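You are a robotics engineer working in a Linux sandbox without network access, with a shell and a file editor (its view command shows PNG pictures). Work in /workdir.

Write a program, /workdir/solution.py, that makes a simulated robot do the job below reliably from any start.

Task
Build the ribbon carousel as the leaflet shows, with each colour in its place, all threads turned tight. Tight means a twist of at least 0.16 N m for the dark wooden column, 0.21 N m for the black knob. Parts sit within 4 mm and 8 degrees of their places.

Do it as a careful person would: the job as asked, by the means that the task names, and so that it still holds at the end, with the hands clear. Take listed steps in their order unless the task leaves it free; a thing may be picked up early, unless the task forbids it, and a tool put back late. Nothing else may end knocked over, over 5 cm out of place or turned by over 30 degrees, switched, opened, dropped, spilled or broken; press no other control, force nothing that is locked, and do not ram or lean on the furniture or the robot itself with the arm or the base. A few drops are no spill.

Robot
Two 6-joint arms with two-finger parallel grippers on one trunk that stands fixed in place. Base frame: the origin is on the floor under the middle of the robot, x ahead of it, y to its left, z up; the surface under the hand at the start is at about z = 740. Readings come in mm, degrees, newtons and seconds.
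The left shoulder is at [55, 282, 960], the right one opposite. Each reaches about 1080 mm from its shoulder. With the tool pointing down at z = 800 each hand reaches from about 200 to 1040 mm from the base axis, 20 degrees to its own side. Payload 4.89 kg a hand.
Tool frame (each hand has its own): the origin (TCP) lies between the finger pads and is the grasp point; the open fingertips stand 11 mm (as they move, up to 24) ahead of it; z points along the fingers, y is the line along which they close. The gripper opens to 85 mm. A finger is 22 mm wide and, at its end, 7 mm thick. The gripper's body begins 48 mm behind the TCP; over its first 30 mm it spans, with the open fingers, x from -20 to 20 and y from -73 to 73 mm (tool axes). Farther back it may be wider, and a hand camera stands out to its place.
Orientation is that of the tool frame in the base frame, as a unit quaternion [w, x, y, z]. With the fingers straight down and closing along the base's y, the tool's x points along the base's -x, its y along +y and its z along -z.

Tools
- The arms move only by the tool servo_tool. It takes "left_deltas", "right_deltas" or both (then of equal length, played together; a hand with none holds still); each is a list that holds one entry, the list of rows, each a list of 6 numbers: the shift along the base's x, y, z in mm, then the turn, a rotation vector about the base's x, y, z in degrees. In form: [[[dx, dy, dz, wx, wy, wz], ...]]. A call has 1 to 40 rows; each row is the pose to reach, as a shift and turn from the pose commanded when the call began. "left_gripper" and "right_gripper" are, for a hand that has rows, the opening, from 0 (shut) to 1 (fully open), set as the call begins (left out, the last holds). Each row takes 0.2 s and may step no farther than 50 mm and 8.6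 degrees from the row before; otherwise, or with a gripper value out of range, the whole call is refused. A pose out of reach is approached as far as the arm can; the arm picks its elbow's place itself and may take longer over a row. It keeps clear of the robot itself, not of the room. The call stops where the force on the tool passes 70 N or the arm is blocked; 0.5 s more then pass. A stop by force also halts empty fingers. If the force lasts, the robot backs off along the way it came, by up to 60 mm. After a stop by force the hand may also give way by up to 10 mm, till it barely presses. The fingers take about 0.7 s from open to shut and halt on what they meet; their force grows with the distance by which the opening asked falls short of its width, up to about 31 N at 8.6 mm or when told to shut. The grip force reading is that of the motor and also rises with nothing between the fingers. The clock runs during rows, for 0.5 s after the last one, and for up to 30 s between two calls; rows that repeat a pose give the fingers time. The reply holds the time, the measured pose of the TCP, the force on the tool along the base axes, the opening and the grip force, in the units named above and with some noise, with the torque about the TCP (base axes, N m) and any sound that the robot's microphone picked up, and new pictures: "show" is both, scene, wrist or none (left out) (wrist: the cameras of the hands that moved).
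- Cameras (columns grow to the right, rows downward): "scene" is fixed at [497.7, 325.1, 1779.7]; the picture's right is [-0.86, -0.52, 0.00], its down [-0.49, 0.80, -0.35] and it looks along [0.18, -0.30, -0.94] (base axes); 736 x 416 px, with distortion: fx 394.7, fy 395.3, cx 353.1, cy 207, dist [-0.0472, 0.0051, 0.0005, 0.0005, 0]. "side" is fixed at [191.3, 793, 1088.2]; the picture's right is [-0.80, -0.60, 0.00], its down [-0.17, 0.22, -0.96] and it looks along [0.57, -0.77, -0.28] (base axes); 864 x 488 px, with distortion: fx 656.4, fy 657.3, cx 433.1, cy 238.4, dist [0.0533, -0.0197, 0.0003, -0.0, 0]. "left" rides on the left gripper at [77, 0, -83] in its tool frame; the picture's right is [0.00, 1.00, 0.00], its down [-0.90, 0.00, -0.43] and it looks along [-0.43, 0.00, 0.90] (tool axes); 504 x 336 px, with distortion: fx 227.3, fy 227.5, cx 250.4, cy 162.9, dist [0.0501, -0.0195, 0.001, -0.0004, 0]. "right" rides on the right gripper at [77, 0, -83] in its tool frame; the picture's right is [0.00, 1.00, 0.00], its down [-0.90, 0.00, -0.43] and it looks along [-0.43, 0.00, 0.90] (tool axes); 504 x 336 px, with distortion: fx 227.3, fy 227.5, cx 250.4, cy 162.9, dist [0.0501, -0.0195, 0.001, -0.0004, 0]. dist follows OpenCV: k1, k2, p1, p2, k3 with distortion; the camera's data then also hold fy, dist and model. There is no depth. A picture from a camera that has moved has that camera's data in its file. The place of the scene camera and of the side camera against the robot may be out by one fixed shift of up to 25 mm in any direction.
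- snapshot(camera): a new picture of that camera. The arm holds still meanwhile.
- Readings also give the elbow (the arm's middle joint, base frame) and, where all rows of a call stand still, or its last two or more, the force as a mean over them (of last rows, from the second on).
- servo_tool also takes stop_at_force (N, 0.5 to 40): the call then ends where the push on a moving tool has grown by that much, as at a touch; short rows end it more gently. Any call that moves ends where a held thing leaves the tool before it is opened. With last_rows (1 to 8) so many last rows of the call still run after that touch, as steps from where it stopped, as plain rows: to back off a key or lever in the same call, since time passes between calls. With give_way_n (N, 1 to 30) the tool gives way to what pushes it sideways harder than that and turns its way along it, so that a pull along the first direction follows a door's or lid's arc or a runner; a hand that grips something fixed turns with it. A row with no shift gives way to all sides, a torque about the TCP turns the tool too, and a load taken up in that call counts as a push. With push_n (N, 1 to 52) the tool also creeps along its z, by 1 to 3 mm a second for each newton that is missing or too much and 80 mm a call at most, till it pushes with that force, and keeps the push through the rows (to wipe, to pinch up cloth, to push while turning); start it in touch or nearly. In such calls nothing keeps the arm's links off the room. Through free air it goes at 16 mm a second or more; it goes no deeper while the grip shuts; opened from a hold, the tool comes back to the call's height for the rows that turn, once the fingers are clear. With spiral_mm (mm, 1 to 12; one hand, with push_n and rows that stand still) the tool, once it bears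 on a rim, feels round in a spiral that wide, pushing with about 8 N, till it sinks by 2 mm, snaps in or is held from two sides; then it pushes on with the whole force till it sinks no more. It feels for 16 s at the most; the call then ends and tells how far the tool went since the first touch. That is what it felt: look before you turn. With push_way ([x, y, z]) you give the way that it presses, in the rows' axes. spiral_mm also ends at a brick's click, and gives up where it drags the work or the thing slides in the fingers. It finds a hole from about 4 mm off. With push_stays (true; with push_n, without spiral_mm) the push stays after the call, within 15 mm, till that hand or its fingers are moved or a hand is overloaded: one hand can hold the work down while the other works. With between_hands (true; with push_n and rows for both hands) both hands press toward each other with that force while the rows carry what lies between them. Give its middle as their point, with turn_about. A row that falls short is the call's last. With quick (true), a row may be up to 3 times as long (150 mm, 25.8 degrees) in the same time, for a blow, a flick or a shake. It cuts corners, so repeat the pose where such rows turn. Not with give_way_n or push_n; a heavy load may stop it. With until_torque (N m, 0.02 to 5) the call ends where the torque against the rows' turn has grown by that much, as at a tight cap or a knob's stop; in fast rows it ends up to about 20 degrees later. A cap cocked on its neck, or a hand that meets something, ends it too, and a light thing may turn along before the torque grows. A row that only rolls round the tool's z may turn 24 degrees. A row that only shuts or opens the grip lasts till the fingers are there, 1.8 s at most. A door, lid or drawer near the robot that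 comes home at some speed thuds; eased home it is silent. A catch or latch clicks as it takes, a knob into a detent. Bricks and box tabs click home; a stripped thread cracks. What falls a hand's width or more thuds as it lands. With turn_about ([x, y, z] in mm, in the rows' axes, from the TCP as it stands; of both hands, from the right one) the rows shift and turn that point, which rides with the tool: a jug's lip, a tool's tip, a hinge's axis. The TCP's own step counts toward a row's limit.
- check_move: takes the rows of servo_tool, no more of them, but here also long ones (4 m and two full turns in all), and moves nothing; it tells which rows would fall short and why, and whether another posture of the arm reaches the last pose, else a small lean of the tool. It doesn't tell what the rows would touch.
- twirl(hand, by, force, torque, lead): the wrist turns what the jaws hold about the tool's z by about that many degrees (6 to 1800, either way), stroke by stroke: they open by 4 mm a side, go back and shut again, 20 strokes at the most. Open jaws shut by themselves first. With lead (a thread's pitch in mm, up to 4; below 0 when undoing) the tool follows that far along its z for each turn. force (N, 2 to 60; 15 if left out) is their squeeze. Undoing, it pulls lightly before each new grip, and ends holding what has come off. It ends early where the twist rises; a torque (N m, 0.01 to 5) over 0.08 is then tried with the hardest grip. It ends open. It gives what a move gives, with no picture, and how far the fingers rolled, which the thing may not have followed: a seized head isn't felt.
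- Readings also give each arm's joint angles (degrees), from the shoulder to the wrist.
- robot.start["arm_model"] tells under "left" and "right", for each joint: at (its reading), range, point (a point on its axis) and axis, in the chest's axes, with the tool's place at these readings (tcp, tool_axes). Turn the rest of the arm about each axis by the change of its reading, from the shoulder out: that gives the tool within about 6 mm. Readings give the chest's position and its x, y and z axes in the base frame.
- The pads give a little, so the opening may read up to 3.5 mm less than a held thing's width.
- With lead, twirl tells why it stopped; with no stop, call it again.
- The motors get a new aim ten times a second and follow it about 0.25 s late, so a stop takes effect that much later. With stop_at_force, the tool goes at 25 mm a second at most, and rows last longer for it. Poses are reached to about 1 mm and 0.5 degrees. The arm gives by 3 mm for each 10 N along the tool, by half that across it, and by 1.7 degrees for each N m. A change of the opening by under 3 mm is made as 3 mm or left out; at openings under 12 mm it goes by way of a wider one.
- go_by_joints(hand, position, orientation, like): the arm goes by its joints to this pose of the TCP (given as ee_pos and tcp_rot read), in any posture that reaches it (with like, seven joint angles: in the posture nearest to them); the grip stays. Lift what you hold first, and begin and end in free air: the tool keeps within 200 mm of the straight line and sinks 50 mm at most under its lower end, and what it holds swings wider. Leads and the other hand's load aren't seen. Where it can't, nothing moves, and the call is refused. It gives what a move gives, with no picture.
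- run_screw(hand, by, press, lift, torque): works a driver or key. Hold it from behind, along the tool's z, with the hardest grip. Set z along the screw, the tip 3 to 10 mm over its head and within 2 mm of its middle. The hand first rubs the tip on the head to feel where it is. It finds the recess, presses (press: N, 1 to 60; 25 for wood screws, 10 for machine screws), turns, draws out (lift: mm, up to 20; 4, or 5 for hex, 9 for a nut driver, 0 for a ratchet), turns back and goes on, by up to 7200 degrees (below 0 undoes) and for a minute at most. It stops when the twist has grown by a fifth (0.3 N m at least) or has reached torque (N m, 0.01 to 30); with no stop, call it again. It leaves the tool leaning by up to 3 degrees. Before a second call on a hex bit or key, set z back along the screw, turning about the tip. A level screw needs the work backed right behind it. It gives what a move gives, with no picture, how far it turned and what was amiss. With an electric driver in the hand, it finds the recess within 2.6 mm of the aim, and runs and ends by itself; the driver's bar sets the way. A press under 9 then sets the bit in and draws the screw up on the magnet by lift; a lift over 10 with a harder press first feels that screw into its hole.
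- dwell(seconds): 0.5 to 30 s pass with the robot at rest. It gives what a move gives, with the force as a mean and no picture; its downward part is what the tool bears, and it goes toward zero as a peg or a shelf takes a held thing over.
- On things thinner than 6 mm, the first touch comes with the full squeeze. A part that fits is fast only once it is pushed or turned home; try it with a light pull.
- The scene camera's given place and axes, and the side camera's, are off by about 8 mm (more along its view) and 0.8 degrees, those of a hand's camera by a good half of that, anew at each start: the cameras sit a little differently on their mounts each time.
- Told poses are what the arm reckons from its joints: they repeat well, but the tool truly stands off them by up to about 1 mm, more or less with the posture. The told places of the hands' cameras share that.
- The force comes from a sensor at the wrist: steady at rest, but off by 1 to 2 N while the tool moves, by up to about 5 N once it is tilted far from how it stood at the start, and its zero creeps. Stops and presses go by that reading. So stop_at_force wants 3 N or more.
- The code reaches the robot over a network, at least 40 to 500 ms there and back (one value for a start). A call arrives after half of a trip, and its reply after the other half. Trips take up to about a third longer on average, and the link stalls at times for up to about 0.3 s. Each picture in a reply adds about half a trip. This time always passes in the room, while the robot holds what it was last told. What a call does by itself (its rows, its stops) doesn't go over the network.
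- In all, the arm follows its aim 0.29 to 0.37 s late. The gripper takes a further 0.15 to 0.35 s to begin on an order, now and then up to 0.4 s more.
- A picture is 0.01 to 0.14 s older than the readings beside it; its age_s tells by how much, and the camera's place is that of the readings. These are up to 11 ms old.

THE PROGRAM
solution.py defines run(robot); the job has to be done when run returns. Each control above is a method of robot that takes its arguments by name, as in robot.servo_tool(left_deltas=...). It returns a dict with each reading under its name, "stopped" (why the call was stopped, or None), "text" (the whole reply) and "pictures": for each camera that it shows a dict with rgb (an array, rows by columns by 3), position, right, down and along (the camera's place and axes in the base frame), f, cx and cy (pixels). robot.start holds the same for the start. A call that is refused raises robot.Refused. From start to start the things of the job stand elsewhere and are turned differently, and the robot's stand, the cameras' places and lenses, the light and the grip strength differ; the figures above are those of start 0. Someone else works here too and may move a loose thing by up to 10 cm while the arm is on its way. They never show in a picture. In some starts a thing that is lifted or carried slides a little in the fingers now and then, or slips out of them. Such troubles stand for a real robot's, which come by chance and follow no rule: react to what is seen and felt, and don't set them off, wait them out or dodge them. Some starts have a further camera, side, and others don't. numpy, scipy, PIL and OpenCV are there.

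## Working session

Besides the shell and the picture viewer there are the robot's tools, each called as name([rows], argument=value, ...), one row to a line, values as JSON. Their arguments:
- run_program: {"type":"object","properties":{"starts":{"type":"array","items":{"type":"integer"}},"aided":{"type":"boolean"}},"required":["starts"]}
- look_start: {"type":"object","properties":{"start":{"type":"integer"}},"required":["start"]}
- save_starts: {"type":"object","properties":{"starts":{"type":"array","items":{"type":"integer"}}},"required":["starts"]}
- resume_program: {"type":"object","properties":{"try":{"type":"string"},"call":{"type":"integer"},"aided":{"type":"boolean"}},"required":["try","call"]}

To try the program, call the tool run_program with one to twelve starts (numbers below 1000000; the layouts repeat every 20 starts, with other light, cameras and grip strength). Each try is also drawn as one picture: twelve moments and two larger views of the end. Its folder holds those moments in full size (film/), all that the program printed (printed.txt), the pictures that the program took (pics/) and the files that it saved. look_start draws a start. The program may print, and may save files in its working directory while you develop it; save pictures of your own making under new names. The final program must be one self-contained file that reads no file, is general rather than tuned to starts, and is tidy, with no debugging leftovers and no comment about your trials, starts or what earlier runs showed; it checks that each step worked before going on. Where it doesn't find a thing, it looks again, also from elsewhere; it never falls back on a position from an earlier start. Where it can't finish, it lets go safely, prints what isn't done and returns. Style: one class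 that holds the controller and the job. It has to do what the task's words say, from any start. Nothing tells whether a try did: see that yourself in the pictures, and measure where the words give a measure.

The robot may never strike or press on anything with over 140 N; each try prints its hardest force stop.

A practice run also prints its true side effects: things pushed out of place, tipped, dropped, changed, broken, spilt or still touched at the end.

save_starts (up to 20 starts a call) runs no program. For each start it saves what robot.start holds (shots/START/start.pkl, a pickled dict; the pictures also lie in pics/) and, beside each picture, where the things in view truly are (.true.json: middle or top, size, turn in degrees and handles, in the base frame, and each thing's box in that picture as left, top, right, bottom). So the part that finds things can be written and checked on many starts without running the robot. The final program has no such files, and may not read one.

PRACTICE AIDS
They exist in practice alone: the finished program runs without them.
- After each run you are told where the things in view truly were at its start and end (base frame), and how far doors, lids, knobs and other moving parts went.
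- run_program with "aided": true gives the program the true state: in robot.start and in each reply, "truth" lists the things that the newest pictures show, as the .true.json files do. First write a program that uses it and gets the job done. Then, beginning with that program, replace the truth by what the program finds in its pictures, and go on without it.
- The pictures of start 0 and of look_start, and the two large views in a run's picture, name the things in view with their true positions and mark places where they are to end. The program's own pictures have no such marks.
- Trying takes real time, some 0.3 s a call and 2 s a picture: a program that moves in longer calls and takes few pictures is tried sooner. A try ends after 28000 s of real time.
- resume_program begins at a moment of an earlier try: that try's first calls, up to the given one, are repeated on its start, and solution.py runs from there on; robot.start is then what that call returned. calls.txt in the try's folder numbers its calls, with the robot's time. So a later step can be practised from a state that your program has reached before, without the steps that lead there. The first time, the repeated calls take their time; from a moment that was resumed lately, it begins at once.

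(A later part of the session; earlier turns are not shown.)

```bash
cd /workdir && sed -n 1,400p dev/p4_job.py
```

```text
# The job.

SAFE_HEIGHT = 902.0
WORK_AREA = ((370, 1020), (-600, 680))
THREAD_LEAD = 1.25
STROKE_YAW = 130.0
SPINDLE_TOP = 142.0
STUD_TOP = 145.0
TRIES = 8
LEAFLET = np.array([(0.6 * z, y, z) for y in range(-240, 241, 15) for z in range(0, 280, 15)])

# The leaflet's order. Sockets are named by their bearing from the one opposite the name plate.
BACK, LEFT, RIGHT = 0, 120, -120
STACKING = (('blue', RIGHT), ('red', LEFT), ('purple', BACK), ('orange', RIGHT), ('teal', LEFT),
            ('yellow', BACK), ('green', RIGHT), ('pink', LEFT))


def thing(name, kind, shape, at=None, **more):
    return Record(name=name, kind=kind, shape=shape, skin=skin(shape.lumps), pose=at, mounted=None, **more)


def build_plan():
    """The parts in their order. Heights are those of a part's underside over the foot's.

    place: where it ends; entry: where it first meets its peg or hole; rest: how far it goes by being lowered;
    pinch, width: where the pads take it; pegs: what it goes onto; tight: the least twist of its thread.
    """
    def part(name, kind, shape, place, entry, pinch, width, pegs=(), rest=None, tight=None):
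        return thing(name, kind, shape, place=np.array(place, float), entry=entry, rest=rest or place[2], pegs=pegs,
                     pinch=np.array(pinch, float), width=width, tight=tight, offered=False, done=False)

    column = part('dark wooden column', 'column', column_shape(), 20 * UP, 36, 87 * UP, 25.5, rest=25, tight=0.16)
    spindles = {socket: part(f'{name} spindle', 'spindle', spindle_shape(), SOCKET_RADIUS * heading(socket) + 20 * UP,
                             36, 104 * UP, 10) for name, socket in (('back', BACK), ('left', LEFT), ('right', RIGHT))}
    plan = [column, *spindles.values()]
    levels = dict.fromkeys(spindles, 36)
    for colour, socket in STACKING:
        height = SPOOL_HEIGHTS[colour]
        plan.append(part(f'{colour} spool', 'spool', spool_shape(colour),
                         SOCKET_RADIUS * heading(socket) + levels[socket] * UP, SPINDLE_TOP,
                         max(height - 6, 16.5) * UP, 48, [spindles[socket]]))
        levels[socket] += height
    plan.append(part('cover', 'cover', cover_shape(), 125 * UP, STUD_TOP, (30, 0, 6), 26, plan[:4]))
    plan.append(part('black knob', 'knob', knob_shape(), 134 * UP, STUD_TOP, 18 * UP, 31.5, [column], 141, 0.21))
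    return plan


class RibbonCarousel:
    """Builds the carousel. A step that fails raises RuntimeError, and its part is then begun anew."""

    def __init__(self, robot):
        self.robot = robot
        self.left, self.right = self.hands = [Record(name=name, side=side, load=None, held=None, white=None)
                                              for name, side in (('left', 1), ('right', -1))]
        self.read(robot.start)
        for hand in self.hands:
            picture = robot.start['pictures'][hand.name]
            hand.aim = hand.tool
            hand.seat = pose((picture['position'] - hand.tool[:3, 3]) @ self.camera_axes(picture))
            hand.shoulder = np.add(robot.start['chest position'], robot.start['arm_model'][hand.name]['point'][0])
        self.foot = thing('foot', 'foot', foot_shape())
        self.parts = build_plan()
        self.fixtures, self.spots = [], []

    # Moving

    def read(self, reply):
        for hand in self.hands:
            w, x, y, z = reply[f'{hand.name}_tcp_rot']
            hand.tool = pose(reply[f'{hand.name}_ee_pos'], Rotation.from_quat([x, y, z, w]).as_matrix())
            hand.opening = reply[f'{hand.name}_opening']
            hand.twist = reply[f'{hand.name}_wrist_torque'][2]

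    def drive(self, hand, rows, opening=None, **options):
        """Plays rows and keeps track of the commanded pose, from which the next rows will count."""
        options[f'{hand.name}_deltas'] = [np.round(rows, 3).tolist()]
        if opening is not None:
            options[f'{hand.name}_gripper'] = float(np.clip(opening / 85, 0, 1))
        reply = self.robot.servo_tool(**options)
        self.read(reply)
        aim = pose(hand.aim[:3, 3] + rows[-1][:3], turn(rows[-1][3:]) @ hand.aim[:3, :3])
        lag, askew = (hand.tool - aim)[:3, 3], turn_vector(hand.tool[:3, :3] @ aim[:3, :3].T)
        hand.astray = bool(reply['stopped']) or norm(lag) > 1.3 or norm(askew) > 0.7
        hand.aim = hand.tool if hand.astray else pose(aim[:3, 3] + lag / 4, turn(askew / 4) @ aim[:3, :3])
        if hand.load and hand.opening < hand.load.width - 5:
            part, hand.load = hand.load, None
            part.pose = shifted(part.pose, (hand.tool @ hand.held - part.pose)[:3, 3] * (1, 1, 0))
            raise RuntimeError(f'the {part.name} left the fingers')
        return reply

    def stay(self, hand, opening=None, **options):
        return self.drive(hand, np.zeros((1, 6)), opening, **options)

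    def go(self, hand, goal, opening=None, pace=45):
        """Moves straight through free air."""
        (yaw, lean), (goal_yaw, goal_lean) = yaw_and_lean(hand.aim[:3, :3]), yaw_and_lean(goal[:3, :3])
        shift = (goal - hand.aim)[:3, 3]
        sweep = abs(goal_yaw - yaw) + norm(goal_lean - lean)
        if sweep > 165:
            middle = tool_axes((yaw + goal_yaw) / 2, (lean + goal_lean) / 2)
            self.go(hand, pose(hand.aim[:3, 3] + shift / 2, middle), opening, pace)
            return self.go(hand, goal, None, pace)
        count = int(max(norm(shift) / pace, sweep / 8)) + 1
        rows = [np.r_[shift * t, turn_vector(tool_axes(yaw + (goal_yaw - yaw) * t, lean + (goal_lean - lean) * t)
                                             @ hand.aim[:3, :3].T)] for t in np.arange(1, count + 1) / count]
        self.drive(hand, rows, opening)
        if norm((goal - hand.tool)[:3, 3]) > 15:
            raise RuntimeError(f'the {hand.name} hand did not get where it should')

    def reach(self, hand, goal):
        self.go(hand, goal)
        if hand.astray:
            self.go(hand, goal)

    def feel(self, hand, stages, force=3.5):
        """Goes through stages of (TCP place, mm a row) till the hand meets something; tells whether it did."""
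        path = [hand.aim[:3, 3]]
        for place, pace in stages:
            path += list(np.linspace(path[-1], place, int(norm(place - path[-1]) / pace) + 2)[1:])
        rows = np.hstack([path[1:] - path[0], np.zeros((len(path) - 1, 3))])
        return bool(self.drive(hand, rows, stop_at_force=force)['stopped'])

    def roll(self, hand, angle, sink=0.0, rate=23, **options):
        count = int(abs(angle) / rate) + 1
        return self.drive(hand, np.outer(np.arange(1, count + 1) / count, (0, 0, -sink, 0, 0, angle)), **options)

    def raised(self, tool, part=None, held=None):
        """The pose, raised if need be till the hand and the part in it pass above everything."""
        points = [piece.points for piece in gripper(20)] + ([apply(held, part.skin)] if part else [])
        return shifted(tool, UP * max(0, SAFE_HEIGHT - apply(tool, np.vstack(points))[:, 2].min()))

    def travel(self, hand, goal, opening=None):
        """Goes up, across above everything, and gently down; tells whether it met something there."""
        start, end = (self.raised(m, hand.load, hand.held) for m in (hand.aim, goal))
        if start[2, 3] > hand.aim[2, 3] + 3:
            self.go(hand, start)
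        self.go(hand, end, opening)
        return end[2, 3] > goal[2, 3] + 0.1 and self.feel(hand, [(goal[:3, 3], 20)], 5)

    def back_out(self, hand, opening):
        """Opens and draws back along the fingers."""
        hand.load = None
        self.stay(hand, opening)
        self.go(hand, shifted(hand.aim, -40 * hand.aim[:3, 2]), pace=20)

    def park(self, hand):
        """Puts down what the hand still holds and takes it out of the way."""
        if hand.load:
            attitude = (hand.tool @ hand.held)[:3, :3]
            if hand.held[2, 2] < -0.7:
                attitude = swing(attitude[:, 2], UP) @ attitude
            self.set_down(hand, [rot @ attitude for rot in upright_ways(20)])
        goal = pose((560, 400 * hand.side, 1040), DOWN)
        if norm((goal - hand.tool)[:3, 3]) > 20:
            self.travel(hand, goal, 85)

    def other(self, hand):
        return self.left if hand is self.right else self.right

    def use(self, hand):
        self.park(self.other(hand))
        return hand

    # Looking

    @staticmethod
    def camera_axes(picture):
        return Rotation.from_matrix(np.array([picture[key] for key in ('right', 'down', 'along')]).T).as_matrix()

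    def look(self, hand):
        picture = self.stay(hand, show='wrist')['pictures'][hand.name]
        view = Record(rgb=picture['rgb'], focal=np.array([picture['f'], picture['fy']]), dist=picture['dist'],
                      centre=np.array([picture['cx'], picture['cy']]), tool=hand.tool, opening=hand.opening,
                      camera=pose(hand.tool[:3, 3], self.camera_axes(picture)) @ hand.seat)
        develop(view, table_white(view.rgb) if hand.white is None else hand.white)
        return view

    def look_from(self, hand, tool, point):
        """Looks at a point from about this pose, but at a safe height and within reach."""
        for _ in range(2):
            tool = brought_in_reach(hand, self.raised(tool, hand.load, hand.held), point)
        self.travel(hand, tool, None if hand.load else 85)
        return self.look(hand)

    def look_down(self, hand, point, yaw, back=0, aside=0, height=0):
        """Looks with the camera above a point, or so far behind and beside it."""
        place = point + (CAMERA_OFFSET - back) * heading(yaw) + aside * heading(yaw + 90)
        return self.look_from(hand, pose((*place[:2], height), tool_axes(yaw)), point)

    def overview(self, hand, x, y):
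        return self.look_from(hand, pose((x, y, 1065), tool_axes(0, (0, 15, 0))), (x - 100, y, TABLE))

    def survey(self, hand, y):
        return [self.overview(hand, x, y) for x in (520, 680, 830)]

    def standing(self, but=None):
        """All that is known to stand on the table."""
        away = (self.left.load, self.right.load, but)
        return [t for t in (self.foot, *self.parts, *self.fixtures)
                if t.pose is not None and not any(t is other for other in away)]

    def screens(self, part, at):
        """What may hide a part from the camera."""
        near = [t for t in self.standing(part) if norm((t.pose - at)[:2, 3]) < 200 and t is not self.foot]
        loads = [(hand.load.shape.lumps, hand.tool @ hand.held) for hand in self.hands
                 if hand.load and hand.load is not part]
        return [(t.shape.lumps, t.pose) for t in near] + loads

    def refine(self, part, start, views):
        """Fits a loose part; quality tells how well both its edges and its colours agree."""
        shape, lying = part.shape, tilt(start) > 50
        lean = 2 if part.kind == 'knob' or part.kind in ('spindle', 'column') and not lying else 8
        spin = 8 if lying or part.kind == 'cover' else 0
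        others = self.screens(part, start)
        found = fit(shape, start, views, (6, 6, 5, lean, lean, spin), pose(centre(shape, start)), others)
        if lying:
            found.pose = on_its_side(found.pose)
        elif tilt(found.pose) < (2.5 if part.kind == 'cover' else 4.5):
            level = swing(found.pose[:3, 2], UP) @ found.pose[:3, :3]
            start = centred(shape, centre(shape, found.pose), level)
            found = fit(shape, start, views, (3, 3, 3, 0, 0, spin), None, others, (2.5, 2))
        colours = probe_scores(shape.lying if lying else shape.probes, found.pose[None, :3, 3],
                               found.pose[None, :3, :3], views, hasattr(shape, 'lying'))[0]
        found.quality = colours * found.support
        return found

    def make_out(self, part, start, views):
        """Like refine, but the knob, which looks much the same however it lies, is tried in every attitude."""
        if part.kind != 'knob':
            return self.refine(part, start, views)
        starts = [centred(part.shape, centre(part.shape, start), rot)
                  for rot in [np.eye(3), *lying_ways(range(0, 360, 30))]]
        return max((self.refine(part, way, views) for way in starts), key=lambda found: found.support)

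    def recognise(self, part, views, area):
        """Searches the views for a loose part, standing or lying, and notes its pose, or None."""
        shape = part.shape
        taken = [centre(t.shape, t.pose) for t in self.standing(part) if t.kind == part.kind]
        rests = [(5, False), (3, True), (24, False), (26, True)]
        if part.kind == 'cover':
            taken.append(self.foot.pose[:3, 3] + 10 * UP)
            rests = [(16, False), (5, False)]
        best, part.pose = 0.25, None
        for level, lying in rests:
            for score, start in search(shape, views, area, TABLE + level, lying):
                if score > best and all(norm(centre(shape, start) - other) > max(20, shape.radius) for other in taken):
                    found = self.make_out(part, start, views)
                    if found.quality > best:
                        best, part.pose = found.quality, found.pose
            if best > 0.65:
                break
        return part.pose is not None

    def hunt(self, part):
        first = self.hand_for(part)
        for hand, y in product((first, self.other(first)), (330, 40)):
            if self.recognise(part, self.survey(self.use(hand), y * hand.side), WORK_AREA):
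                return
        raise RuntimeError(f'the {part.name} is nowhere to be seen')

    def locate(self, part):
        """Looks at a loose part from two sides, following it if it has moved. Gives the hand and its views."""
        for _ in range(4):
            if part.pose is None:
                self.hunt(part)
            hand = self.use(self.hand_for(part))
            middle = centre(part.shape, part.pose)
            height = middle[2] + part.shape.height / 2 + 80
            inward = -hand.side * np.clip(abs(middle[1]) - 345, 0, 55)
            stands = [(45, -55), (45, 55)] + [(125, 0)] * (tilt(part.pose) > 50)
            views = [self.look_down(hand, middle, 0, back, inward + aside, height) for back, aside in stands]
            found = self.make_out(part, part.pose, views)
            if found.quality > 0.4 and min(found.supports) > 0.4:
                part.pose = found.pose
                return hand, views
            if self.recognise(part, views, around(middle)) and norm(centre(part.shape, part.pose) - middle) < 25:
                return hand, views
        raise RuntimeError(f'the {part.name} could not be made out')

    def set_foot(self, at):
        self.foot.pose = at
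        for part in self.parts:
            if part.mounted is not None:
                part.pose = at @ part.mounted

    def fit_foot(self, views, start):
        self.set_foot(start)
        return fit(self.foot.shape, start, views, (6, 6, 0, 0, 0, 3), None, self.screens(self.foot, start))

    def track_foot(self, views):
        """Measures the foot anew; tells whether it was found."""
        old = self.foot.pose
        found = self.fit_foot(views, old)
        if found.support < 0.6:
            for _, start in search(self.foot.shape, views, around(old[:3, 3]), TABLE, most=2):
                turned_by = wrap(bearing(start[:3, 0]) - bearing(old[:3, 0]), 120)
                for spin in (0, turned_by):
                    other = self.fit_foot(views, pose(start[:3, 3], spun(spin) @ old[:3, :3]))
                    found = max(found, other, key=lambda f: f.support)
        self.set_foot(found.pose if found.support > 0.5 else old)
        return found.support > 0.5

    def look_at_foot(self, hand, yaw):
        for height, back in ((1000, 50), (1000, 50), (1100, 60), (1060, 0)):
            aim = self.foot.pose[:3, 3]
            view = self.look_down(hand, aim, yaw, back, 0, height)
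            if self.track_foot([view]) and norm(self.foot.pose[:3, 3] - aim) < 25:
                return view
        raise RuntimeError('the foot could not be made out')

    def calibrate(self, hand):
        """Finds how the camera sits on the hand by looking at the foot while the wrist rolls."""
        middle = self.foot.pose[:3, 3]
        views = []
        for yaw, height in ((0, 260), (-120, 260), (-120, 120), (0, 120), (120, 120), (120, 260)):
            self.go(hand, brought_in_reach(hand, pose(middle + height * UP, tool_axes(yaw)), middle), 85)
            views.append(self.look(hand))
        found = fit(self.foot.shape, self.foot.pose, views, (10, 10, 0, 0, 0, 5), None, (), (14, 8, 4, 2.5, 2), True)
        if min(found.supports) < 0.6:
            return None
        hand.seat = hand.seat @ found.seat
        choices = np.array([spun(a) @ found.pose[:3, :3] for a in (0, 120, 240)])
        plate = probe_scores(self.foot.shape.probes, np.tile(found.pose[:3, 3], (3, 1)), choices, views, False)
        self.foot.pose = pose(found.pose[:3, 3], choices[plate.argmax()])
        return found.seat

    def get_bearings(self):
        """Finds the foot, calibrates each hand's camera on it, and finds that hand's parts."""
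        for hand in self.hands:
            self.use(hand)
            views = self.survey(hand, 300 * hand.side)
            hand.white = np.mean([table_white(view.rgb) for view in views], 0)
            for y in (0, 100, -100):
                overview = [self.overview(hand, 680, y)]
                feet = search(self.foot.shape, overview, WORK_AREA, TABLE, most=1)
                if feet:
                    self.foot.pose = self.fit_foot(overview, feet[0][1]).pose
                    correction = self.calibrate(hand)
                    if correction is not None:
                        break
            else:
                raise RuntimeError('the foot could not be found')
            for view in views:
                view.camera = view.camera @ correction
                develop(view, hand.white)
            for part in self.parts:
                if self.hand_for(part) is hand and self.recognise(part, views, WORK_AREA):
                    self.note_spot(part)

    def note_spot(self, part):
        """Remembers where a part stood as a spot to set things on, and its holder as an obstacle."""
        if tilt(part.pose) < 1 and part.kind != 'knob':
            self.spots.append(part.pose[:3, 3])
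            if part.kind in ('spindle', 'cover'):
                profile = [(12, 0), (12, 16)] if part.kind == 'spindle' else [(19, -10), (19, 0)]
                self.fixtures.append(thing('holder', 'holder', Record(lumps=[turned(profile, None)]), part.pose))

    def hand_for(self, part):
        holders = [hand for hand in self.hands if hand.load is part]
        if holders:
            return holders[0]
        usual = self.left if part.kind == 'spool' else self.right
        if part.pose is None:
            return usual
        place = part.pose[:3, 3]
        if abs(place[1]) > 200 or part.mounted is None and not part.offered and norm((place - usual.shoulder)[:2]) > 880:
            return self.left if place[1] > 0 else self.right
        return usual

    # Taking and carrying

    def obstacles(self, but):
        """Points on all other things. The leaflet leans somewhere beyond the foot and what has rolled there."""
        own = apply(but.pose, but.skin) - self.foot.pose[:3, 3]
        beyond = own[np.abs(own[:, 1]) < 150, 0].max(initial=150) + 20
        leaflet = self.foot.pose[:3, 3] + LEAFLET + (beyond, 0, 0)
        return np.vstack([leaflet, *(apply(t.pose, t.skin) for t in self.standing(but))])

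    def choose(self, hand, part, options, least=-1.0):
        """The best of some ways to hold a part, each with its pose at, its grip, an opening and a merit.

        The best has most room and least turn; those that the arm can't take or lift from are left out.
        """
        points = self.obstacles(part)
        best, best_merit = None, -np.inf
        for option in options:
            tool = option.at @ option.grip
            yaw, lean = yaw_and_lean(tool[:3, :3])
            wrist = tool[:3, 3] - WRIST_LENGTH * tool[:3, 2]
            merit = option.merit - 0.02 * abs(yaw)
            if (merit + 10 <= best_merit or abs(yaw) > 125 or norm(lean) > 62 or swings_out(hand, tool)
                    or wrist[2] < 970 and norm((wrist - self.foot.pose[:3, 3])[:2]) < 230
                    or apply(tool, gripper(20)[-1].points)[:, 2].min() < TABLE + 12
                    or not (in_reach(hand, tool) and in_reach(hand, self.raised(tool, part, inv(option.grip))))):
                continue
            room = clearance(tool, option.opening, points)
            if room > least and room + merit > best_merit:
                best, best_merit = option, room + merit
```

```bash
cd /workdir && sed -n 401,740p dev/p4_job.py; cat dev/p9_dev.py dev/p9_drop.py
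```

```text
        return best

    def grips(self, part, at, spins, pitches):
        return [Record(at=at, grip=grip_on(part, spin, pitch), opening=part.width + gap,
                       merit=0.2 * gap - 0.5 * abs(pitch)) for pitch in pitches for spin in spins for gap in (16, 9)]

    def seatings(self, part, grip):
        """The ways to hold a part where it is let go on the foot.

        A spool is let go where the palm nears the spindle's tip, and slides the rest of the way.
        """
        height = part.rest
        if part.kind == 'spool':
            height = max(height, SPINDLE_TOP - 42 + 20 * abs(grip[2, 0]) - grip[2, 3])
        return [Record(at=self.foot.pose @ pose((*part.place[:2], height), spun(spin)), spin=spin, grip=grip,
                       opening=part.width + 11, merit=0) for spin in range(0, 360, 120 if part.kind == 'cover' else 15)]

    def pitches(self, hand, part, choices):
        """Those pitches of a grip with which the arm can mount a part; all of them if none seems to do."""
        return [pitch for pitch in choices
                if self.choose(hand, part, self.seatings(part, grip_on(part, 0, pitch)), 2)] or choices

    def take(self, hand, part, views, option):
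        """Grips a part, looking at it again on the way down, and lifts it."""
        if option is None:
            raise RuntimeError(f'the {part.name} is out of reach')
        part.pose = option.at

        def grip_and_hover():
            grip = part.pose @ option.grip
            body = apply(part.pose, part.skin)
            floor = body[norm((body - apply(grip, PAD_OFFSET * UP))[:, :2], axis=1) < 30, 2].min(initial=TABLE + 6) + 1.5
            lowest = min(apply(grip, finger.points)[:, 2].min() for finger in gripper(round(part.width))[:5:4])
            grip = shifted(grip, UP * max(0, floor - lowest))
            nearest = apply(inv(grip) @ part.pose, part.skin)[:, 2].min()
            return grip, shifted(grip, grip[:3, 2] * max(nearest - 42, -70))

        if self.travel(hand, grip_and_hover()[1], option.opening):
            raise RuntimeError(f'something is in the way to the {part.name}')
        found = self.refine(part, part.pose, views + [self.look(hand)])
        if found.supports[-1] < min(0.5, 0.7 * found.support):
            raise RuntimeError(f'the {part.name} has moved')
        part.pose = found.pose
        grip, hover = grip_and_hover()
        self.reach(hand, hover)
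        self.feel(hand, [(grip[:3, 3], 8)], 4)
        check = fit(part.shape, part.pose, [self.look(hand)], (3, 3, 0, 0, 0, 0), pose(centre(part.shape, part.pose)),
                    self.screens(part, part.pose))
        if norm((grip - hand.tool)[:3, 3]) > 4 or check.support < 0.3 or norm((check.pose - part.pose)[:3, 3]) > 4:
            self.go(hand, hover, pace=15)
            raise RuntimeError(f'the fingers did not get round the {part.name}')
        self.close_on(hand, part, option.opening)
        hand.load, hand.held = part, squared(part, inv(hand.tool) @ part.pose)
        self.go(hand, shifted(hand.aim, 30 * UP), pace=12)

    def close_on(self, hand, part, opening):
        self.stay(hand, 0)
        if abs(hand.opening - part.width) > 4:
            self.back_out(hand, opening)
            raise RuntimeError(f'the fingers missed the {part.name}')

    def spots_for(self, hand):
        """Spots on a hand's side with their merits: level ones among the parts, else any beside the foot."""
        own = [spot for spot in self.spots if (spot - self.foot.pose[:3, 3])[1] * hand.side > 0]
        spots = [((a + b) / 2, 2 * (a is b)) for a, b in combinations_with_replacement(own, 2)]
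        beside = product((-110, -50, 10, 70), (170 * hand.side, 250 * hand.side), [0])
        return spots + [(self.foot.pose[:3, 3] + shift, -20) for shift in beside]

    def set_down(self, hand, attitudes, slants=()):
        """Puts the load on a free spot in one of some attitudes, or else back where it was.

        It prefers a spot where a grip at one of the slants has room.
        """
        part = hand.load
        taken = KDTree(self.obstacles(part)[:, :2])
        poses = [(part.pose, -50)]
        for (spot, merit), rot in product(self.spots_for(hand), attitudes):
            body = (part.skin - centre(part.shape, pose())) @ rot.T
            middle = np.r_[spot[:2], TABLE + 6 - body[:, 2].min()]
            at = centred(part.shape, middle, rot)
            axis = apply(at, np.linspace(0 * UP, part.shape.height * UP, 9))
            gap = taken.query(axis[:, :2])[0].min() - part.shape.radius
            if gap > 8:
                roomy = bool(slants and self.choose(hand, part, self.grips(part, at, [0], slants), 8))
                poses.append((at, merit + min(gap, 30) / 5 + 30 * roomy))
        option = self.choose(hand, part, [Record(at=at, grip=inv(hand.held), opening=part.width + 11, merit=merit)
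                                          for at, merit in poses])
        if option is None:
            raise RuntimeError(f'there is no room to put the {part.name} down')
        tool = option.at @ option.grip
        self.travel(hand, shifted(tool, 12 * UP))
        self.feel(hand, [(tool[:3, 3] - 14 * UP, 1.5)])
        part.pose = hand.tool @ hand.held
        self.back_out(hand, part.width + 16)

    def lay_down(self, hand, slants):
        lying = lying_ways(range(-120, 121, 20))
        self.set_down(hand, lying + [rot @ spun(180) for rot in lying], slants)

    def stand_up(self, hand, part, views):
        """One step with a part that lies on its side: takes it aslant and rights it, or first turns it for that."""
        ends = [part.pose] + [on_its_side(end_for_end(part.shape, part.pose))] * (part.kind in ('spool', 'spindle'))
        slants = self.pitches(hand, part, (35, 45, 55)) if part.kind == 'spindle' else [35]
        option = self.choose(hand, part, [grip for at in ends for grip in self.grips(part, at, [0], slants)], 5)
        if option:
            self.take(hand, part, views, option)
            if part.kind != 'spindle':
                self.measure_load(hand, self.look(hand))
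                self.set_down(hand, upright_ways(20))
        else:
            upright, leant = (self.grips(part, part.pose, (0, 180), pitches) for pitches in ((90, -90), (65, -115)))
            self.take(hand, part, views, self.choose(hand, part, upright) or self.choose(hand, part, leant))
            self.lay_down(hand, slants)

    def fetch(self, part):
        """Takes a part in a grip with which the arm can also mount it, and tells with which hand.

        A tilt of the knob doesn't show well, so it is first put down on a level spot. From its head it is
        first laid on its side.
        """
        level = part.kind != 'knob'
        for _ in range(6):
            hand, views = self.locate(part)
            spins = range(0, 360, 120 if part.kind == 'cover' else 15)
            if tilt(part.pose) > 50:
                self.stand_up(hand, part, views)
            elif part.kind == 'knob' and all(bore_shows(view, part.shape, part.pose) for view in views):
                self.take(hand, part, views, self.choose(hand, part, self.grips(part, part.pose, spins, [35])))
                self.lay_down(hand, [35])
            else:
                grips = self.grips(part, part.pose, spins, self.pitches(hand, part, (0, 12, 24, 35)))
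                self.take(hand, part, views, self.choose(hand, part, grips))
                if not level:
                    self.set_down(hand, upright_ways(20))
            if hand.load:
                return hand
            level = True
        raise RuntimeError(f'the {part.name} would not stand up')

    def measure_load(self, hand, view):
        """Measures how the load sits in the fingers now, where it may have slid or swivelled."""
        part, pads, at = hand.load, view.tool @ pose(PAD_OFFSET * UP), view.tool @ hand.held
        if part.kind == 'spindle':
            hand.held = hand.held @ pose(UP * rod_slide(view, part.shape, at))
            return
        swivels = [0] if part.kind == 'knob' else (0, -7, 7, -15, 15)
        slack = dict(spool=(2, 0.3, 3, 0.3, 3, 0), cover=(2, 0.5, 3, 0.5, 3, 0.7),
                     column=(0.7, 0.3, 4, 0.3, 1, 0), knob=(0.3, 0.3, 3, 0, 0, 0))[part.kind]
        plumb = pose(pads[:3, 3], swing(pads[:3, 2], -UP) @ pads[:3, :3])
        best, others = None, [(t.shape.lumps, t.pose) for t in self.parts if t.mounted is not None]
        for swivel, slide in product(swivels, (0, 5, -5, 10, 16, 22)):
            start = shifted(pads @ nudge((0, 0, 0, 0, swivel, 0)) @ inv(pads) @ at, -slide * UP)
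            found = fit(part.shape, start, [view], slack, plumb, others)
            if best is None or found.support > best.support + 0.04:
                best = found
            if best.support > 0.85:
                break
        if best.support > 0.4:
            hand.held = inv(view.tool) @ best.pose

    # Mounting

    def peg_tip(self, hand, peg, yaw):
        """Looks straight down on a spindle or on the column's stud and tells where its tip is."""
        tip = UP * peg.shape.height
        view = self.look_down(hand, apply(peg.pose, tip), yaw, 0, 0, 945)
        found = fit(peg.shape, peg.pose, [view], (2, 2, 0, 0, 0, 0), None, self.screens(peg, peg.pose), (4, 2.5, 2))
        return apply(found.pose if found.support > 0.4 else peg.pose, tip)

    def insert(self, hand, part):
        """Carries the load over the foot and lowers it into its place."""
        for search_width in (3, 5, 7):
            option = self.choose(hand, part, self.seatings(part, inv(hand.held)))
            if option is None:
                break
            yaw = yaw_and_lean((option.at @ option.grip)[:3, :3])[0]
            view = self.look_at_foot(hand, yaw)
            if part.kind != 'spindle':
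                self.measure_load(hand, view)
            tips = [self.peg_tip(hand, peg, yaw) for peg in part.pegs]
            ahead = bearing(self.foot.pose[:3, 0])
            askew = sum(wrap(bearing(tip - tips[0]) - ahead, 120) / 3 for tip in tips[1:])

            def entry():
                mouth = tips[0] if tips else apply(self.foot.pose, part.place)
                return pose((*mouth[:2], TABLE + part.entry), spun(ahead + askew + option.spin))

            self.travel(hand, shifted(entry(), 8 * UP) @ inv(hand.held))
            close = self.look(hand)
            self.measure_load(hand, close)
            if not tips:
                self.track_foot([close])
            part.offered = True
            if self.lower(hand, part, entry(), self.seatings(part, inv(hand.held))[0].at[:3, 3], search_width):
                return self.back_out(hand, option.opening)
            self.go(hand, shifted(hand.aim, 25 * UP), pace=10)
        if part.kind in ('column', 'spool', 'knob'):
            self.set_down(hand, upright_ways(20))
        raise RuntimeError(f'the {part.name} would not go into its place')

    def lower(self, hand, part, entry, end, search_width):
        """Lowers the load from above its entry pose to its end place; tells whether it went in."""
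        def down_to(*stages, force=3.5):
            self.feel(hand, [(place - hand.tool[:3, :3] @ hand.held[:3, 3], pace) for place, pace in stages], force)

        def place():
            return (hand.tool @ hand.held)[:3, 3]

        mouth, depth = entry[:3, 3], entry[2, 3] - end[2]
        self.reach(hand, shifted(entry, max(4, place()[2] - mouth[2]) * UP) @ inv(hand.held))
        down_to((mouth + 3 * UP, 3), (mouth - min(depth + 2, 8) * UP, 1))
        caught = place()[2] > mouth[2] - min(depth / 2, 6.5)
        if part.kind == 'cover':
            self.measure_load(hand, self.look(hand))
            if caught or tilt(hand.tool @ hand.held) > 2.5:
                return False
        elif caught:
            self.drive(hand, np.zeros((3, 6)), push_n=5, spiral_mm=search_width, push_way=[0, 0, -1])
            self.measure_load(hand, self.look(hand))
            if place()[2] > mouth[2] - min(depth / 2, 4):
                return False
        if part.kind == 'spool':
            down_to((np.r_[end[:2], max(place()[2] - 12, end[2] + 3)], 4), (end + 3 * UP, 15), (end - 2 * UP, 1.5), force=5)
        elif place()[2] > end[2] + 1.5:
            down_to((np.r_[place()[:2] if caught else mouth[:2], end[2] - 2], 2), force=5)
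        return place()[2] < mouth[2] - min(depth / 2, 10)

    def confirm(self, hand, part, highest):
        """Tells whether a part is seen in its place, with its underside no higher than this, and notes where it is."""
        yaw = yaw_and_lean(hand.tool[:3, :3])[0]
        lowest, lean = part.place[2], 3 if part.kind in ('spool', 'cover') else 0.5
        expected = pose((*part.place[:2], (lowest + highest) / 2))
        part.mounted = None
        for aside in (0, 50, -50):
            view = self.look_down(hand, apply(self.foot.pose, part.place), yaw, 45, aside, 950)
            part.pose = self.foot.pose @ expected
            self.track_foot([view])
            start = self.foot.pose @ expected
            found = fit(part.shape, start, [view], (1, 1, 4, lean, lean, 3 * (part.kind == 'cover')), None,
                        self.screens(part, start))
            seen = inv(self.foot.pose) @ found.pose
            if (found.support > 0.45 and lowest - 3 < seen[2, 3] < highest + 3 and tilt(seen) < 4
                    and norm((seen[:3, 3] - part.place)[:2]) < 3.5):
                part.mounted = pose((*(seen[:2, 3] if part.kind == 'spool' else part.place[:2]), lowest))
                self.set_foot(self.foot.pose)
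                return True
        part.pose = found.pose
        return False

    def steady_twist(self, hand):
        readings = []
        for _ in range(3):
            self.stay(hand)
            readings.append(hand.twist)
        return np.mean(readings)

    def screw_down(self, hand, part):
        """Turns a part down its thread, stroke by stroke, and then tight by the wrist's torque."""
        opening, travel = part.width + 11, part.rest - part.place[2]

        def grip(sunk):
            return pose(self.foot.pose[:3, 3] + UP * (part.rest - sunk + part.pinch[2] + PAD_OFFSET), tool_axes(STROKE_YAW))

        if not in_reach(hand, grip(-10)):
            hand = self.use(self.other(hand))
            self.look_at_foot(hand, 0)
        self.travel(hand, grip(-32), opening)
        self.reach(hand, grip(-32))
        if self.feel(hand, [(grip(0)[:3, 3], 8)], 4):
            self.back_out(hand, opening)
            raise RuntimeError(f'the fingers did not get round the {part.name}')
        zero = self.steady_twist(hand)
        turned_by, twists = 0.0, None
        while turned_by < 360 * (travel / THREAD_LEAD + 3):
            self.close_on(hand, part, opening)
            yaw = STROKE_YAW
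            while yaw > 10 - STROKE_YAW:
                if twists is None:
                    angle = STROKE_YAW + yaw
                    if self.roll(hand, -angle, angle / 360 * THREAD_LEAD, 12, until_torque=0.1)['stopped']:
                        twists = []
                else:
                    twists.append(self.steady_twist(hand) - zero)
                    if sum(twist > 1.45 * part.tight for twist in twists) > 1 or len(twists) > 12:
                        self.back_out(hand, opening)
                        if max(twists) < 1.15 * part.tight:
                            raise RuntimeError(f'the {part.name} did not come tight')
                        return
                    angle = np.clip((1.45 * part.tight - twists[-1]) / 0.022, 2, 6)
                    self.roll(hand, -angle, 0.4 * (len(twists) < 6), 3)
                    if len(twists) > 3 and max(twists) < 0.06:
                        twists = None
                now = yaw_and_lean(hand.tool[:3, :3])[0]
                turned_by, yaw = turned_by + yaw - now, now
            self.stay(hand, opening)
            sunk = min(travel, turned_by / 360 * THREAD_LEAD)
            self.roll(hand, STROKE_YAW - yaw, (hand.aim - grip(sunk))[2, 3])
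        self.back_out(hand, opening)
        raise RuntimeError(f'the {part.name} turns without coming tight')

    def mount(self, part):
        hand = self.use(self.hand_for(part))
        if hand.load or not (part.offered and self.confirm(hand, part, part.rest)):
            if not hand.load:
                part.offered = False
                hand = self.fetch(part)
            self.insert(hand, part)
            if not self.confirm(hand, part, part.rest):
                raise RuntimeError(f'the {part.name} does not sit in its place')
        if part.tight:
            self.screw_down(hand, part)
            if not self.confirm(hand, part, part.place[2]):
                raise RuntimeError(f'the {part.name} has not gone all the way down')

    def attempt(self, step, *arguments, tries=TRIES):
        """Runs a step till it works; tells whether it did."""
        for _ in range(tries):
            try:
                step(*arguments)
                return True
            except (RuntimeError, self.robot.Refused) as trouble:
                print(f'Trouble: {trouble}.')
        return False

    def run(self):
        if self.attempt(self.get_bearings, tries=2):
            for part in self.parts:
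                part.done = self.attempt(self.mount, part)
                if not part.done:
                    break
        for hand in self.hands:
            self.attempt(self.park, hand, tries=2)
        missing = [part.name for part in self.parts if not part.done]
        print('Not done: ' + ', '.join(missing) + '.' if missing else 'The carousel is built.')


def run(robot):
    RibbonCarousel(robot).run()


import pickle, time, sys
np.set_printoptions(precision=2, suppress=True, linewidth=200)
_fit = fit
FITS = []
def fit(shape, start, views, *a, **k):
    r = _fit(shape, start, views, *a, **k)
    f = sys._getframe(1); FITS.append((f.f_code.co_name, [getattr(v, 'no', -1) for v in views], start, r.pose, round(r.support, 2), r.count))
    return r
class Dev(RibbonCarousel):
    def __init__(s, robot):
        s.views = []; s.calls = []; s.ev = []; s.truth = []; s.stage = ''; s.t = 0; s.opts = {}; s.states = {}
        super().__init__(robot)
    def drive(s, hand, rows, opening=None, **o):
        s.opts = dict(o, row=np.array(rows[-1]), aim=hand.aim)
        return super().drive(hand, rows, opening, **o)
    def read(s, r):
        super().read(r); s.t = r['time_s']; s.truth = r.get('truth', [])
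        f = sys._getframe(1); names = []
        while f and len(names) < 7:
            n = f.f_code.co_name; f = f.f_back
            if n not in ('read', 'drive') and n not in names[-1:]: names.append(n)
        s.calls.append((s.stage, ['read'] + names, dict({k: v for k, v in r.items() if k not in ('pictures', 'text', 'arm_model')}, opts=s.opts)))
        for k in r:
            if 'sound' in k or 'out of reach' in k or 'spiral' in k or 'heard' in k: s.log('NOTE', k, str(r[k])[:150])
    def look(s, hand):
        v = super().look(hand); v.no = len(s.views); f = sys._getframe(1)
        while f.f_code.co_name in ('look_down', 'look_from', '<listcomp>'): f = f.f_back
        v.fr = f.f_code.co_name
        s.views.append(dict(v={k: x for k, x in vars(v).items() if k not in ('hsv', 'tones', 'maps', 'free')}, hand=hand.name, white=hand.white, seat=hand.seat, stage=s.stage, truth=s.truth, call=len(s.calls) - 1,
                            load=hand.load and hand.load.name, held=hand.held, poses={t.name: t.pose for t in (s.foot, *s.parts)}))
        return v
    def log(s, *a): s.ev.append('%4.0f c%d %s: ' % (s.t, len(s.calls) - 1, s.stage) + ' '.join(str(np.round(x, 2)) if isinstance(x, (float, np.ndarray)) else str(x) for x in a))
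    def state(s):
        return pickle.dumps({k: getattr(s, k) for k in ('left', 'right', 'hands', 'foot', 'parts', 'fixtures', 'spots')})
    def mount(s, part):
        s.stage = part.name; s.states[len(s.calls) - 1] = s.state(); s.log('begin')
        try: super().mount(part)
        except Exception as e: s.log('TROUBLE', e); raise
    def take(s, hand, part, views, option):
        if option: s.log('take', 'yaw/lean', *yaw_and_lean((part.pose @ option.grip)[:3, :3]), 'pitch', 180 - tilt(option.grip), 'open', option.opening, 'at', part.pose[:3, 3], 'tilt', tilt(part.pose))
        super().take(hand, part, views, option)
    def set_down(s, hand, *a, **k):
        p = hand.load; super().set_down(hand, *a, **k); s.log('set_down', p.pose[:3, 3], p.pose[:3, 2])
    def travel(s, *a):
        r = super().travel(*a)
        if r: s.log('NOTE travel touched', a[0].tool[:3, 3], a[1][:3, 3])
        return r
    def peg_tip(s, hand, peg, yaw):
        r = super().peg_tip(hand, peg, yaw)
        s.log('tip', peg.name, (r - apply(s.foot.pose, peg.place))[:2], FITS[-1][4:]); return r
    def measure_load(s, hand, view, **k):
        old = hand.held; n = len(FITS); super().measure_load(hand, view, **k); sh = hand.load.shape
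        d = centre(sh, hand.held) - centre(sh, old); a = turn_vector(hand.held[:3, :3] @ old[:3, :3].T)
        if norm(d) > 1.2 or norm(a) > 1.5 or hand.held is old: s.log('load moved', d, a, max([f[4] for f in FITS[n:]] or [0]), 'view', view.no)
    def lower(s, hand, part, entry, end, w):
        n = len(s.calls); r = super().lower(hand, part, entry, end, w); at = hand.tool @ hand.held
        s.log('lower', r, 'spiral' * any('spiral_mm' in c[2]['opts'] for c in s.calls[n:]), 'off', at[:3, 3] - end, 'tilt', tilt(at), 'yaw', yaw_and_lean(hand.tool[:3, :3])[0])
        return r
    def confirm(s, hand, part, highest):
        n = len(FITS); r = super().confirm(hand, part, highest)
        for f in FITS[n:]:
            if f[0] == 'confirm': s.log('confirm', r, (inv(s.foot.pose) @ f[3])[:3, 3] - part.place, 'tilt', tilt(f[3]), f[4:], 'foot', [g[4] for g in FITS[n:] if g[0] == 'fit_foot'][:3], s.foot.pose[:2, 3], bearing(s.foot.pose[:3, 0]))
        return r
    def steady_twist(s, hand):
        r = super().steady_twist(hand); s.log('twist', float(yaw_and_lean(hand.tool[:3, :3])[0]), float(r), 'Fz', s.calls[-1][2][hand.name + '_force'][2]); return r
    def dump(s):
        pickle.dump(dict(views=s.views, calls=s.calls, fits=FITS, states=s.states), open('log.pkl', 'wb')); open('events.txt', 'w').write('\n'.join(s.ev) + '\n')
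def run(robot):
    d = Dev(robot)
    try: d.run()
    finally: d.dump()

class Drop(Dev):
    def __init__(s, robot):
        super().__init__(robot)
        s.rng = np.random.default_rng(int(abs(robot.start['left_ee_pos'][0] * 1000 + robot.start['right_ee_pos'][1] * 10)))
        n = [p.name for p in s.parts]; r = s.rng
        s.drops = {str(x): r.uniform(-0.15, 0.45 if 'spindle' in x else 0.75) for x in [r.choice(n[1:4]), r.choice(n[4:8]), r.choice(n[8:12]), n[13]]}
    def look_at_foot(s, hand, yaw):
        if hand.load and hand.load.name in s.drops:
            part = hand.load; f = float(np.clip(s.drops.pop(part.name), 0, 1))
            s.go(hand, s.raised(hand.aim, part, hand.held))
            place = s.foot.pose[:3, 3] + 27 * heading(yaw); a = hand.aim; goal = np.r_[place[:2], 1000]
            s.go(hand, pose(a[:3, 3] + f * (goal - a[:3, 3]), a[:3, :3]))
            s.log('DROP', f, (hand.tool @ hand.held)[:3, 3], 'foot', s.foot.pose[:2, 3])
            step = unit(goal - a[:3, 3]) * (40 if f < 0.9 else 0)
            s.drive(hand, [np.r_[step * k, 0, 0, 0] for k in (1, 2)], part.width + 12)
            s.stay(hand, 0)
        return super().look_at_foot(hand, yaw)
Dev = Drop
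```

```bash
cd /workdir/dev && cat ed.py && cat t9.py && cat rep.py && awk 'length > 120 {print FILENAME": "FNR": "length}' p1_geo.py p2_shapes.py p3_vision.py p4_job.py; ls ../runs | tail -30; df -h /workdir | tail -1
```

```text
def edit(f, *pairs):
    s=open(f).read()
    for a,b in pairs:
        assert s.count(a)==1,(f,s.count(a),a)
        s=s.replace(a,b)
    open(f,'w').write(s)
import sys, json, glob, pickle, time; sys.path.insert(0, '/workdir')
from solution import *
def world(s):
    T = []
    for f in glob.glob(f'/workdir/shots/{s}/pics/*.true.json'):
        d = json.load(open(f))
        for t in (d if isinstance(d, list) else d['things']):
            if not any(u['name'] == t['name'] and u['centre'] == t['centre'] for u in T): T.append(t)
    c = RibbonCarousel(Record(start=pickle.load(open(f'/workdir/shots/{s}/start.pkl', 'rb'))))
    f = next(t for t in T if 'foot' in t['name']); c.foot.pose = pose((*f['centre'][:2], 740), spun(f['yaw'] + 90))
    sp = [t for t in T if 'spindle' in t['name']]
    for p in c.parts:
        t = sp.pop() if p.kind == 'spindle' and sp else next((t for t in T if (p.name.split()[0] + ' ribbon' if p.kind == 'spool' else p.kind) in t['name']), None)
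        if t is None: print('missing', p.name); continue
        m = np.array(t['centre'])
        p.pose = pose(m - UP * p.shape.height / 2)
        if p.kind == 'cover': p.pose = pose(m - 13.5 * heading(t['yaw'] + 90) - 4.5 * UP, spun(t['yaw'] + 90))
        c.note_spot(p)
    return c
if __name__ == '__main__':
  for s in range(20):
    c = world(s); out = []; t0 = time.time()
    for p in c.parts:
        h = c.hand_for(p)
        pitches = [q for q in (0, 12, 24, 35) if c.choose(h, p, c.seatings(p, grip_on(p, 0, q)), 2)]
        o = c.choose(h, p, c.grips(p, p.pose, range(0, 360, 120 if p.kind == 'cover' else 15), pitches or [0]))
        i = c.choose(h, p, c.seatings(p, o.grip))
        r1 = clearance(o.at @ o.grip, o.opening, c.obstacles(p)); r2 = clearance(i.at @ i.grip, i.opening, c.obstacles(p))
        pitch = round(180 - tilt(o.grip))
        if pitch or not pitches or min(r1, r2) < 4: out.append(f"{p.name[:7]} p{pitch}{'' if pitches else '!'} r{r1:.0f}/{r2:.0f} y{yaw_and_lean((i.at @ i.grip)[:3, :3])[0]:.0f}")
        p.mounted = pose(p.place); c.set_foot(c.foot.pose)
    print(s, '%.1fs' % (time.time() - t0), '; '.join(out))
from lg import *
from w1 import joints
import sys,glob,re
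for d in sorted(glob.glob(f'/workdir/runs/{sys.argv[1]}_start*')):
    run=d.split('/')[-1]; L=Log(run); ev=open(d+'/events.txt').read().split('\n')
    ys=min(joints(c[2],'right')[1][1] for c in L.calls)
    stops=[(i,c[0][:6],c[2]['stopped'].split('): ')[-1][:25]) for i,c in enumerate(L.calls) if c[2].get('stopped') and not any(k in c[1] for k in ('lower','screw_down','set_down'))]
    blocked=[i for i,c in enumerate(L.calls) if 'blocked' in (c[2].get('stopped') or '')]
    tw={}
    for l in ev:
        if ' twist ' in l: tw.setdefault(l.split()[2],[]).append(float(l.split()[-3]))
    F=max(norm(c[2][h+'_force']) for c in L.calls for h in('left','right'))
    print(run[9:],'ymin %.0f'%ys,'Fmax %.0f'%F,'tw',[(round(max(v)-v[0],2),len(v)) for v in tw.values()],'spiral',[l.split(':')[0].split(None,2)[2][:9] for l in ev if 'lower' in l and 'spiral' in l],'miss',[l.split(':')[0].split(None,2)[2][:9] for l in ev if 'lower False' in l],stops,blocked)
    for l in ev:
        if ('NOTE' in l and 'spiral' not in l) or 'confirm False' in l: print('    ',l[:150])
p3_vision.py: 67: 122
p3_vision.py: 69: 127
p4_job.py: 368: 121
p4_job.py: 432: 121
p4_job.py: 623: 124
p4_job.py: 662: 124
015_start91
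015_start92
015_start94
015_start97
015_start98
015_start99
016_start100
016_start101
016_start102
016_start103
016_start104
016_start105
016_start106
016_start107
016_start108
016_start109
016_start110
016_start111
017_start120
017_start121
017_start122
017_start123
017_start125
017_start126
017_start127
017_start128
017_start129
017_start130
017_start132
017_start136
/dev/vda        252G  9.1G   73G  12% /
```

```bash
cd /workdir/dev && grep -n "marks\|misses\|\.count" lg.py eng.py p9_dev.py p4_job.py | cut -c1-200; cat lg.py; cat slips.py
```

```text
eng.py:21:    pts, ways, goals, cl = res.marks[i]; uv = project(v, apply(res.pose, pts))
eng.py:22:    good = (np.abs(res.misses[i]) < 1.2) & (cl > 0.2)
p9_dev.py:9:    f = sys._getframe(1); FITS.append((f.f_code.co_name, [getattr(v, 'no', -1) for v in views], start, r.pose, round(r.support, 2), r.count))
from eng import *
np.set_printoptions(precision=2, suppress=True, linewidth=200)
class Log:
    def __init__(s, run):
        d = pickle.load(open(f'/workdir/runs/{run}/log.pkl', 'rb')); s.views = d['views']; s.calls = d['calls']; s.fits = d['fits']; s.run = run
    def view(s, no):
        e = s.views[no]; v = Record(**e['v']); develop(v, e['white'] if e['white'] is not None else table_white(v.rgb)); v.e = e; return v
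    def truth(s, call, name):
        for c in range(call, -1, -1):
            for t in s.calls[c][2].get('truth', []):
                if t['name'] == name: return c, t
    def show(s, a, b, hand='right'):
        for i in range(a, min(b, len(s.calls))):
            st, names, r = s.calls[i]
            w, x, y, z = r[hand + '_tcp_rot']; yl = yaw_and_lean(Rotation.from_quat([x, y, z, w]).as_matrix())
            print(i, round(r['time_s']), '<'.join(n for n in names[1:5] if n not in ('drive',)), r[hand + '_ee_pos'], round(yl[0], 1), yl[1][:2].round(1), 'F', r[hand + '_force'], 'o', r[hand + '_opening'], (r.get('stopped') or '')[:50])
    def fitsof(s, a, b):
        for n, vs, st, p, sup, cnt in s.fits:
            if a <= s.views[vs[-1]]['call'] <= b: print(n, vs, 'c', s.views[vs[-1]]['call'], st[:3, 3], '->', p[:3, 3], 'yaw %.1f tilt %.1f' % (bearing(p[:3, 0]), tilt(p)), sup, cnt)
from lg import *
import glob, sys
for d in sorted(glob.glob(f'/workdir/runs/{sys.argv[1]}_start*')):
    L = Log(d.split('/')[-1])
    for i, c in enumerate(L.calls):
        if 'left the tool' in (c[2].get('stopped') or '') and 'look_at_foot' not in c[1][1:2]:
            h = 'left' if 'left_deltas' in c[2]['opts'] or 'left hand' in c[2]['stopped'] else 'right'
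            j = max(k for k in range(i) if 'close_on' in L.calls[k][1])
            print(d[-3:], c[0], 'c', i, 'dt %.1f' % (c[2]['time_s'] - L.calls[j][2]['time_s']), 'moved', np.subtract(c[2][h + '_ee_pos'], L.calls[j][2][h + '_ee_pos']).round(), c[1][1:5])
```

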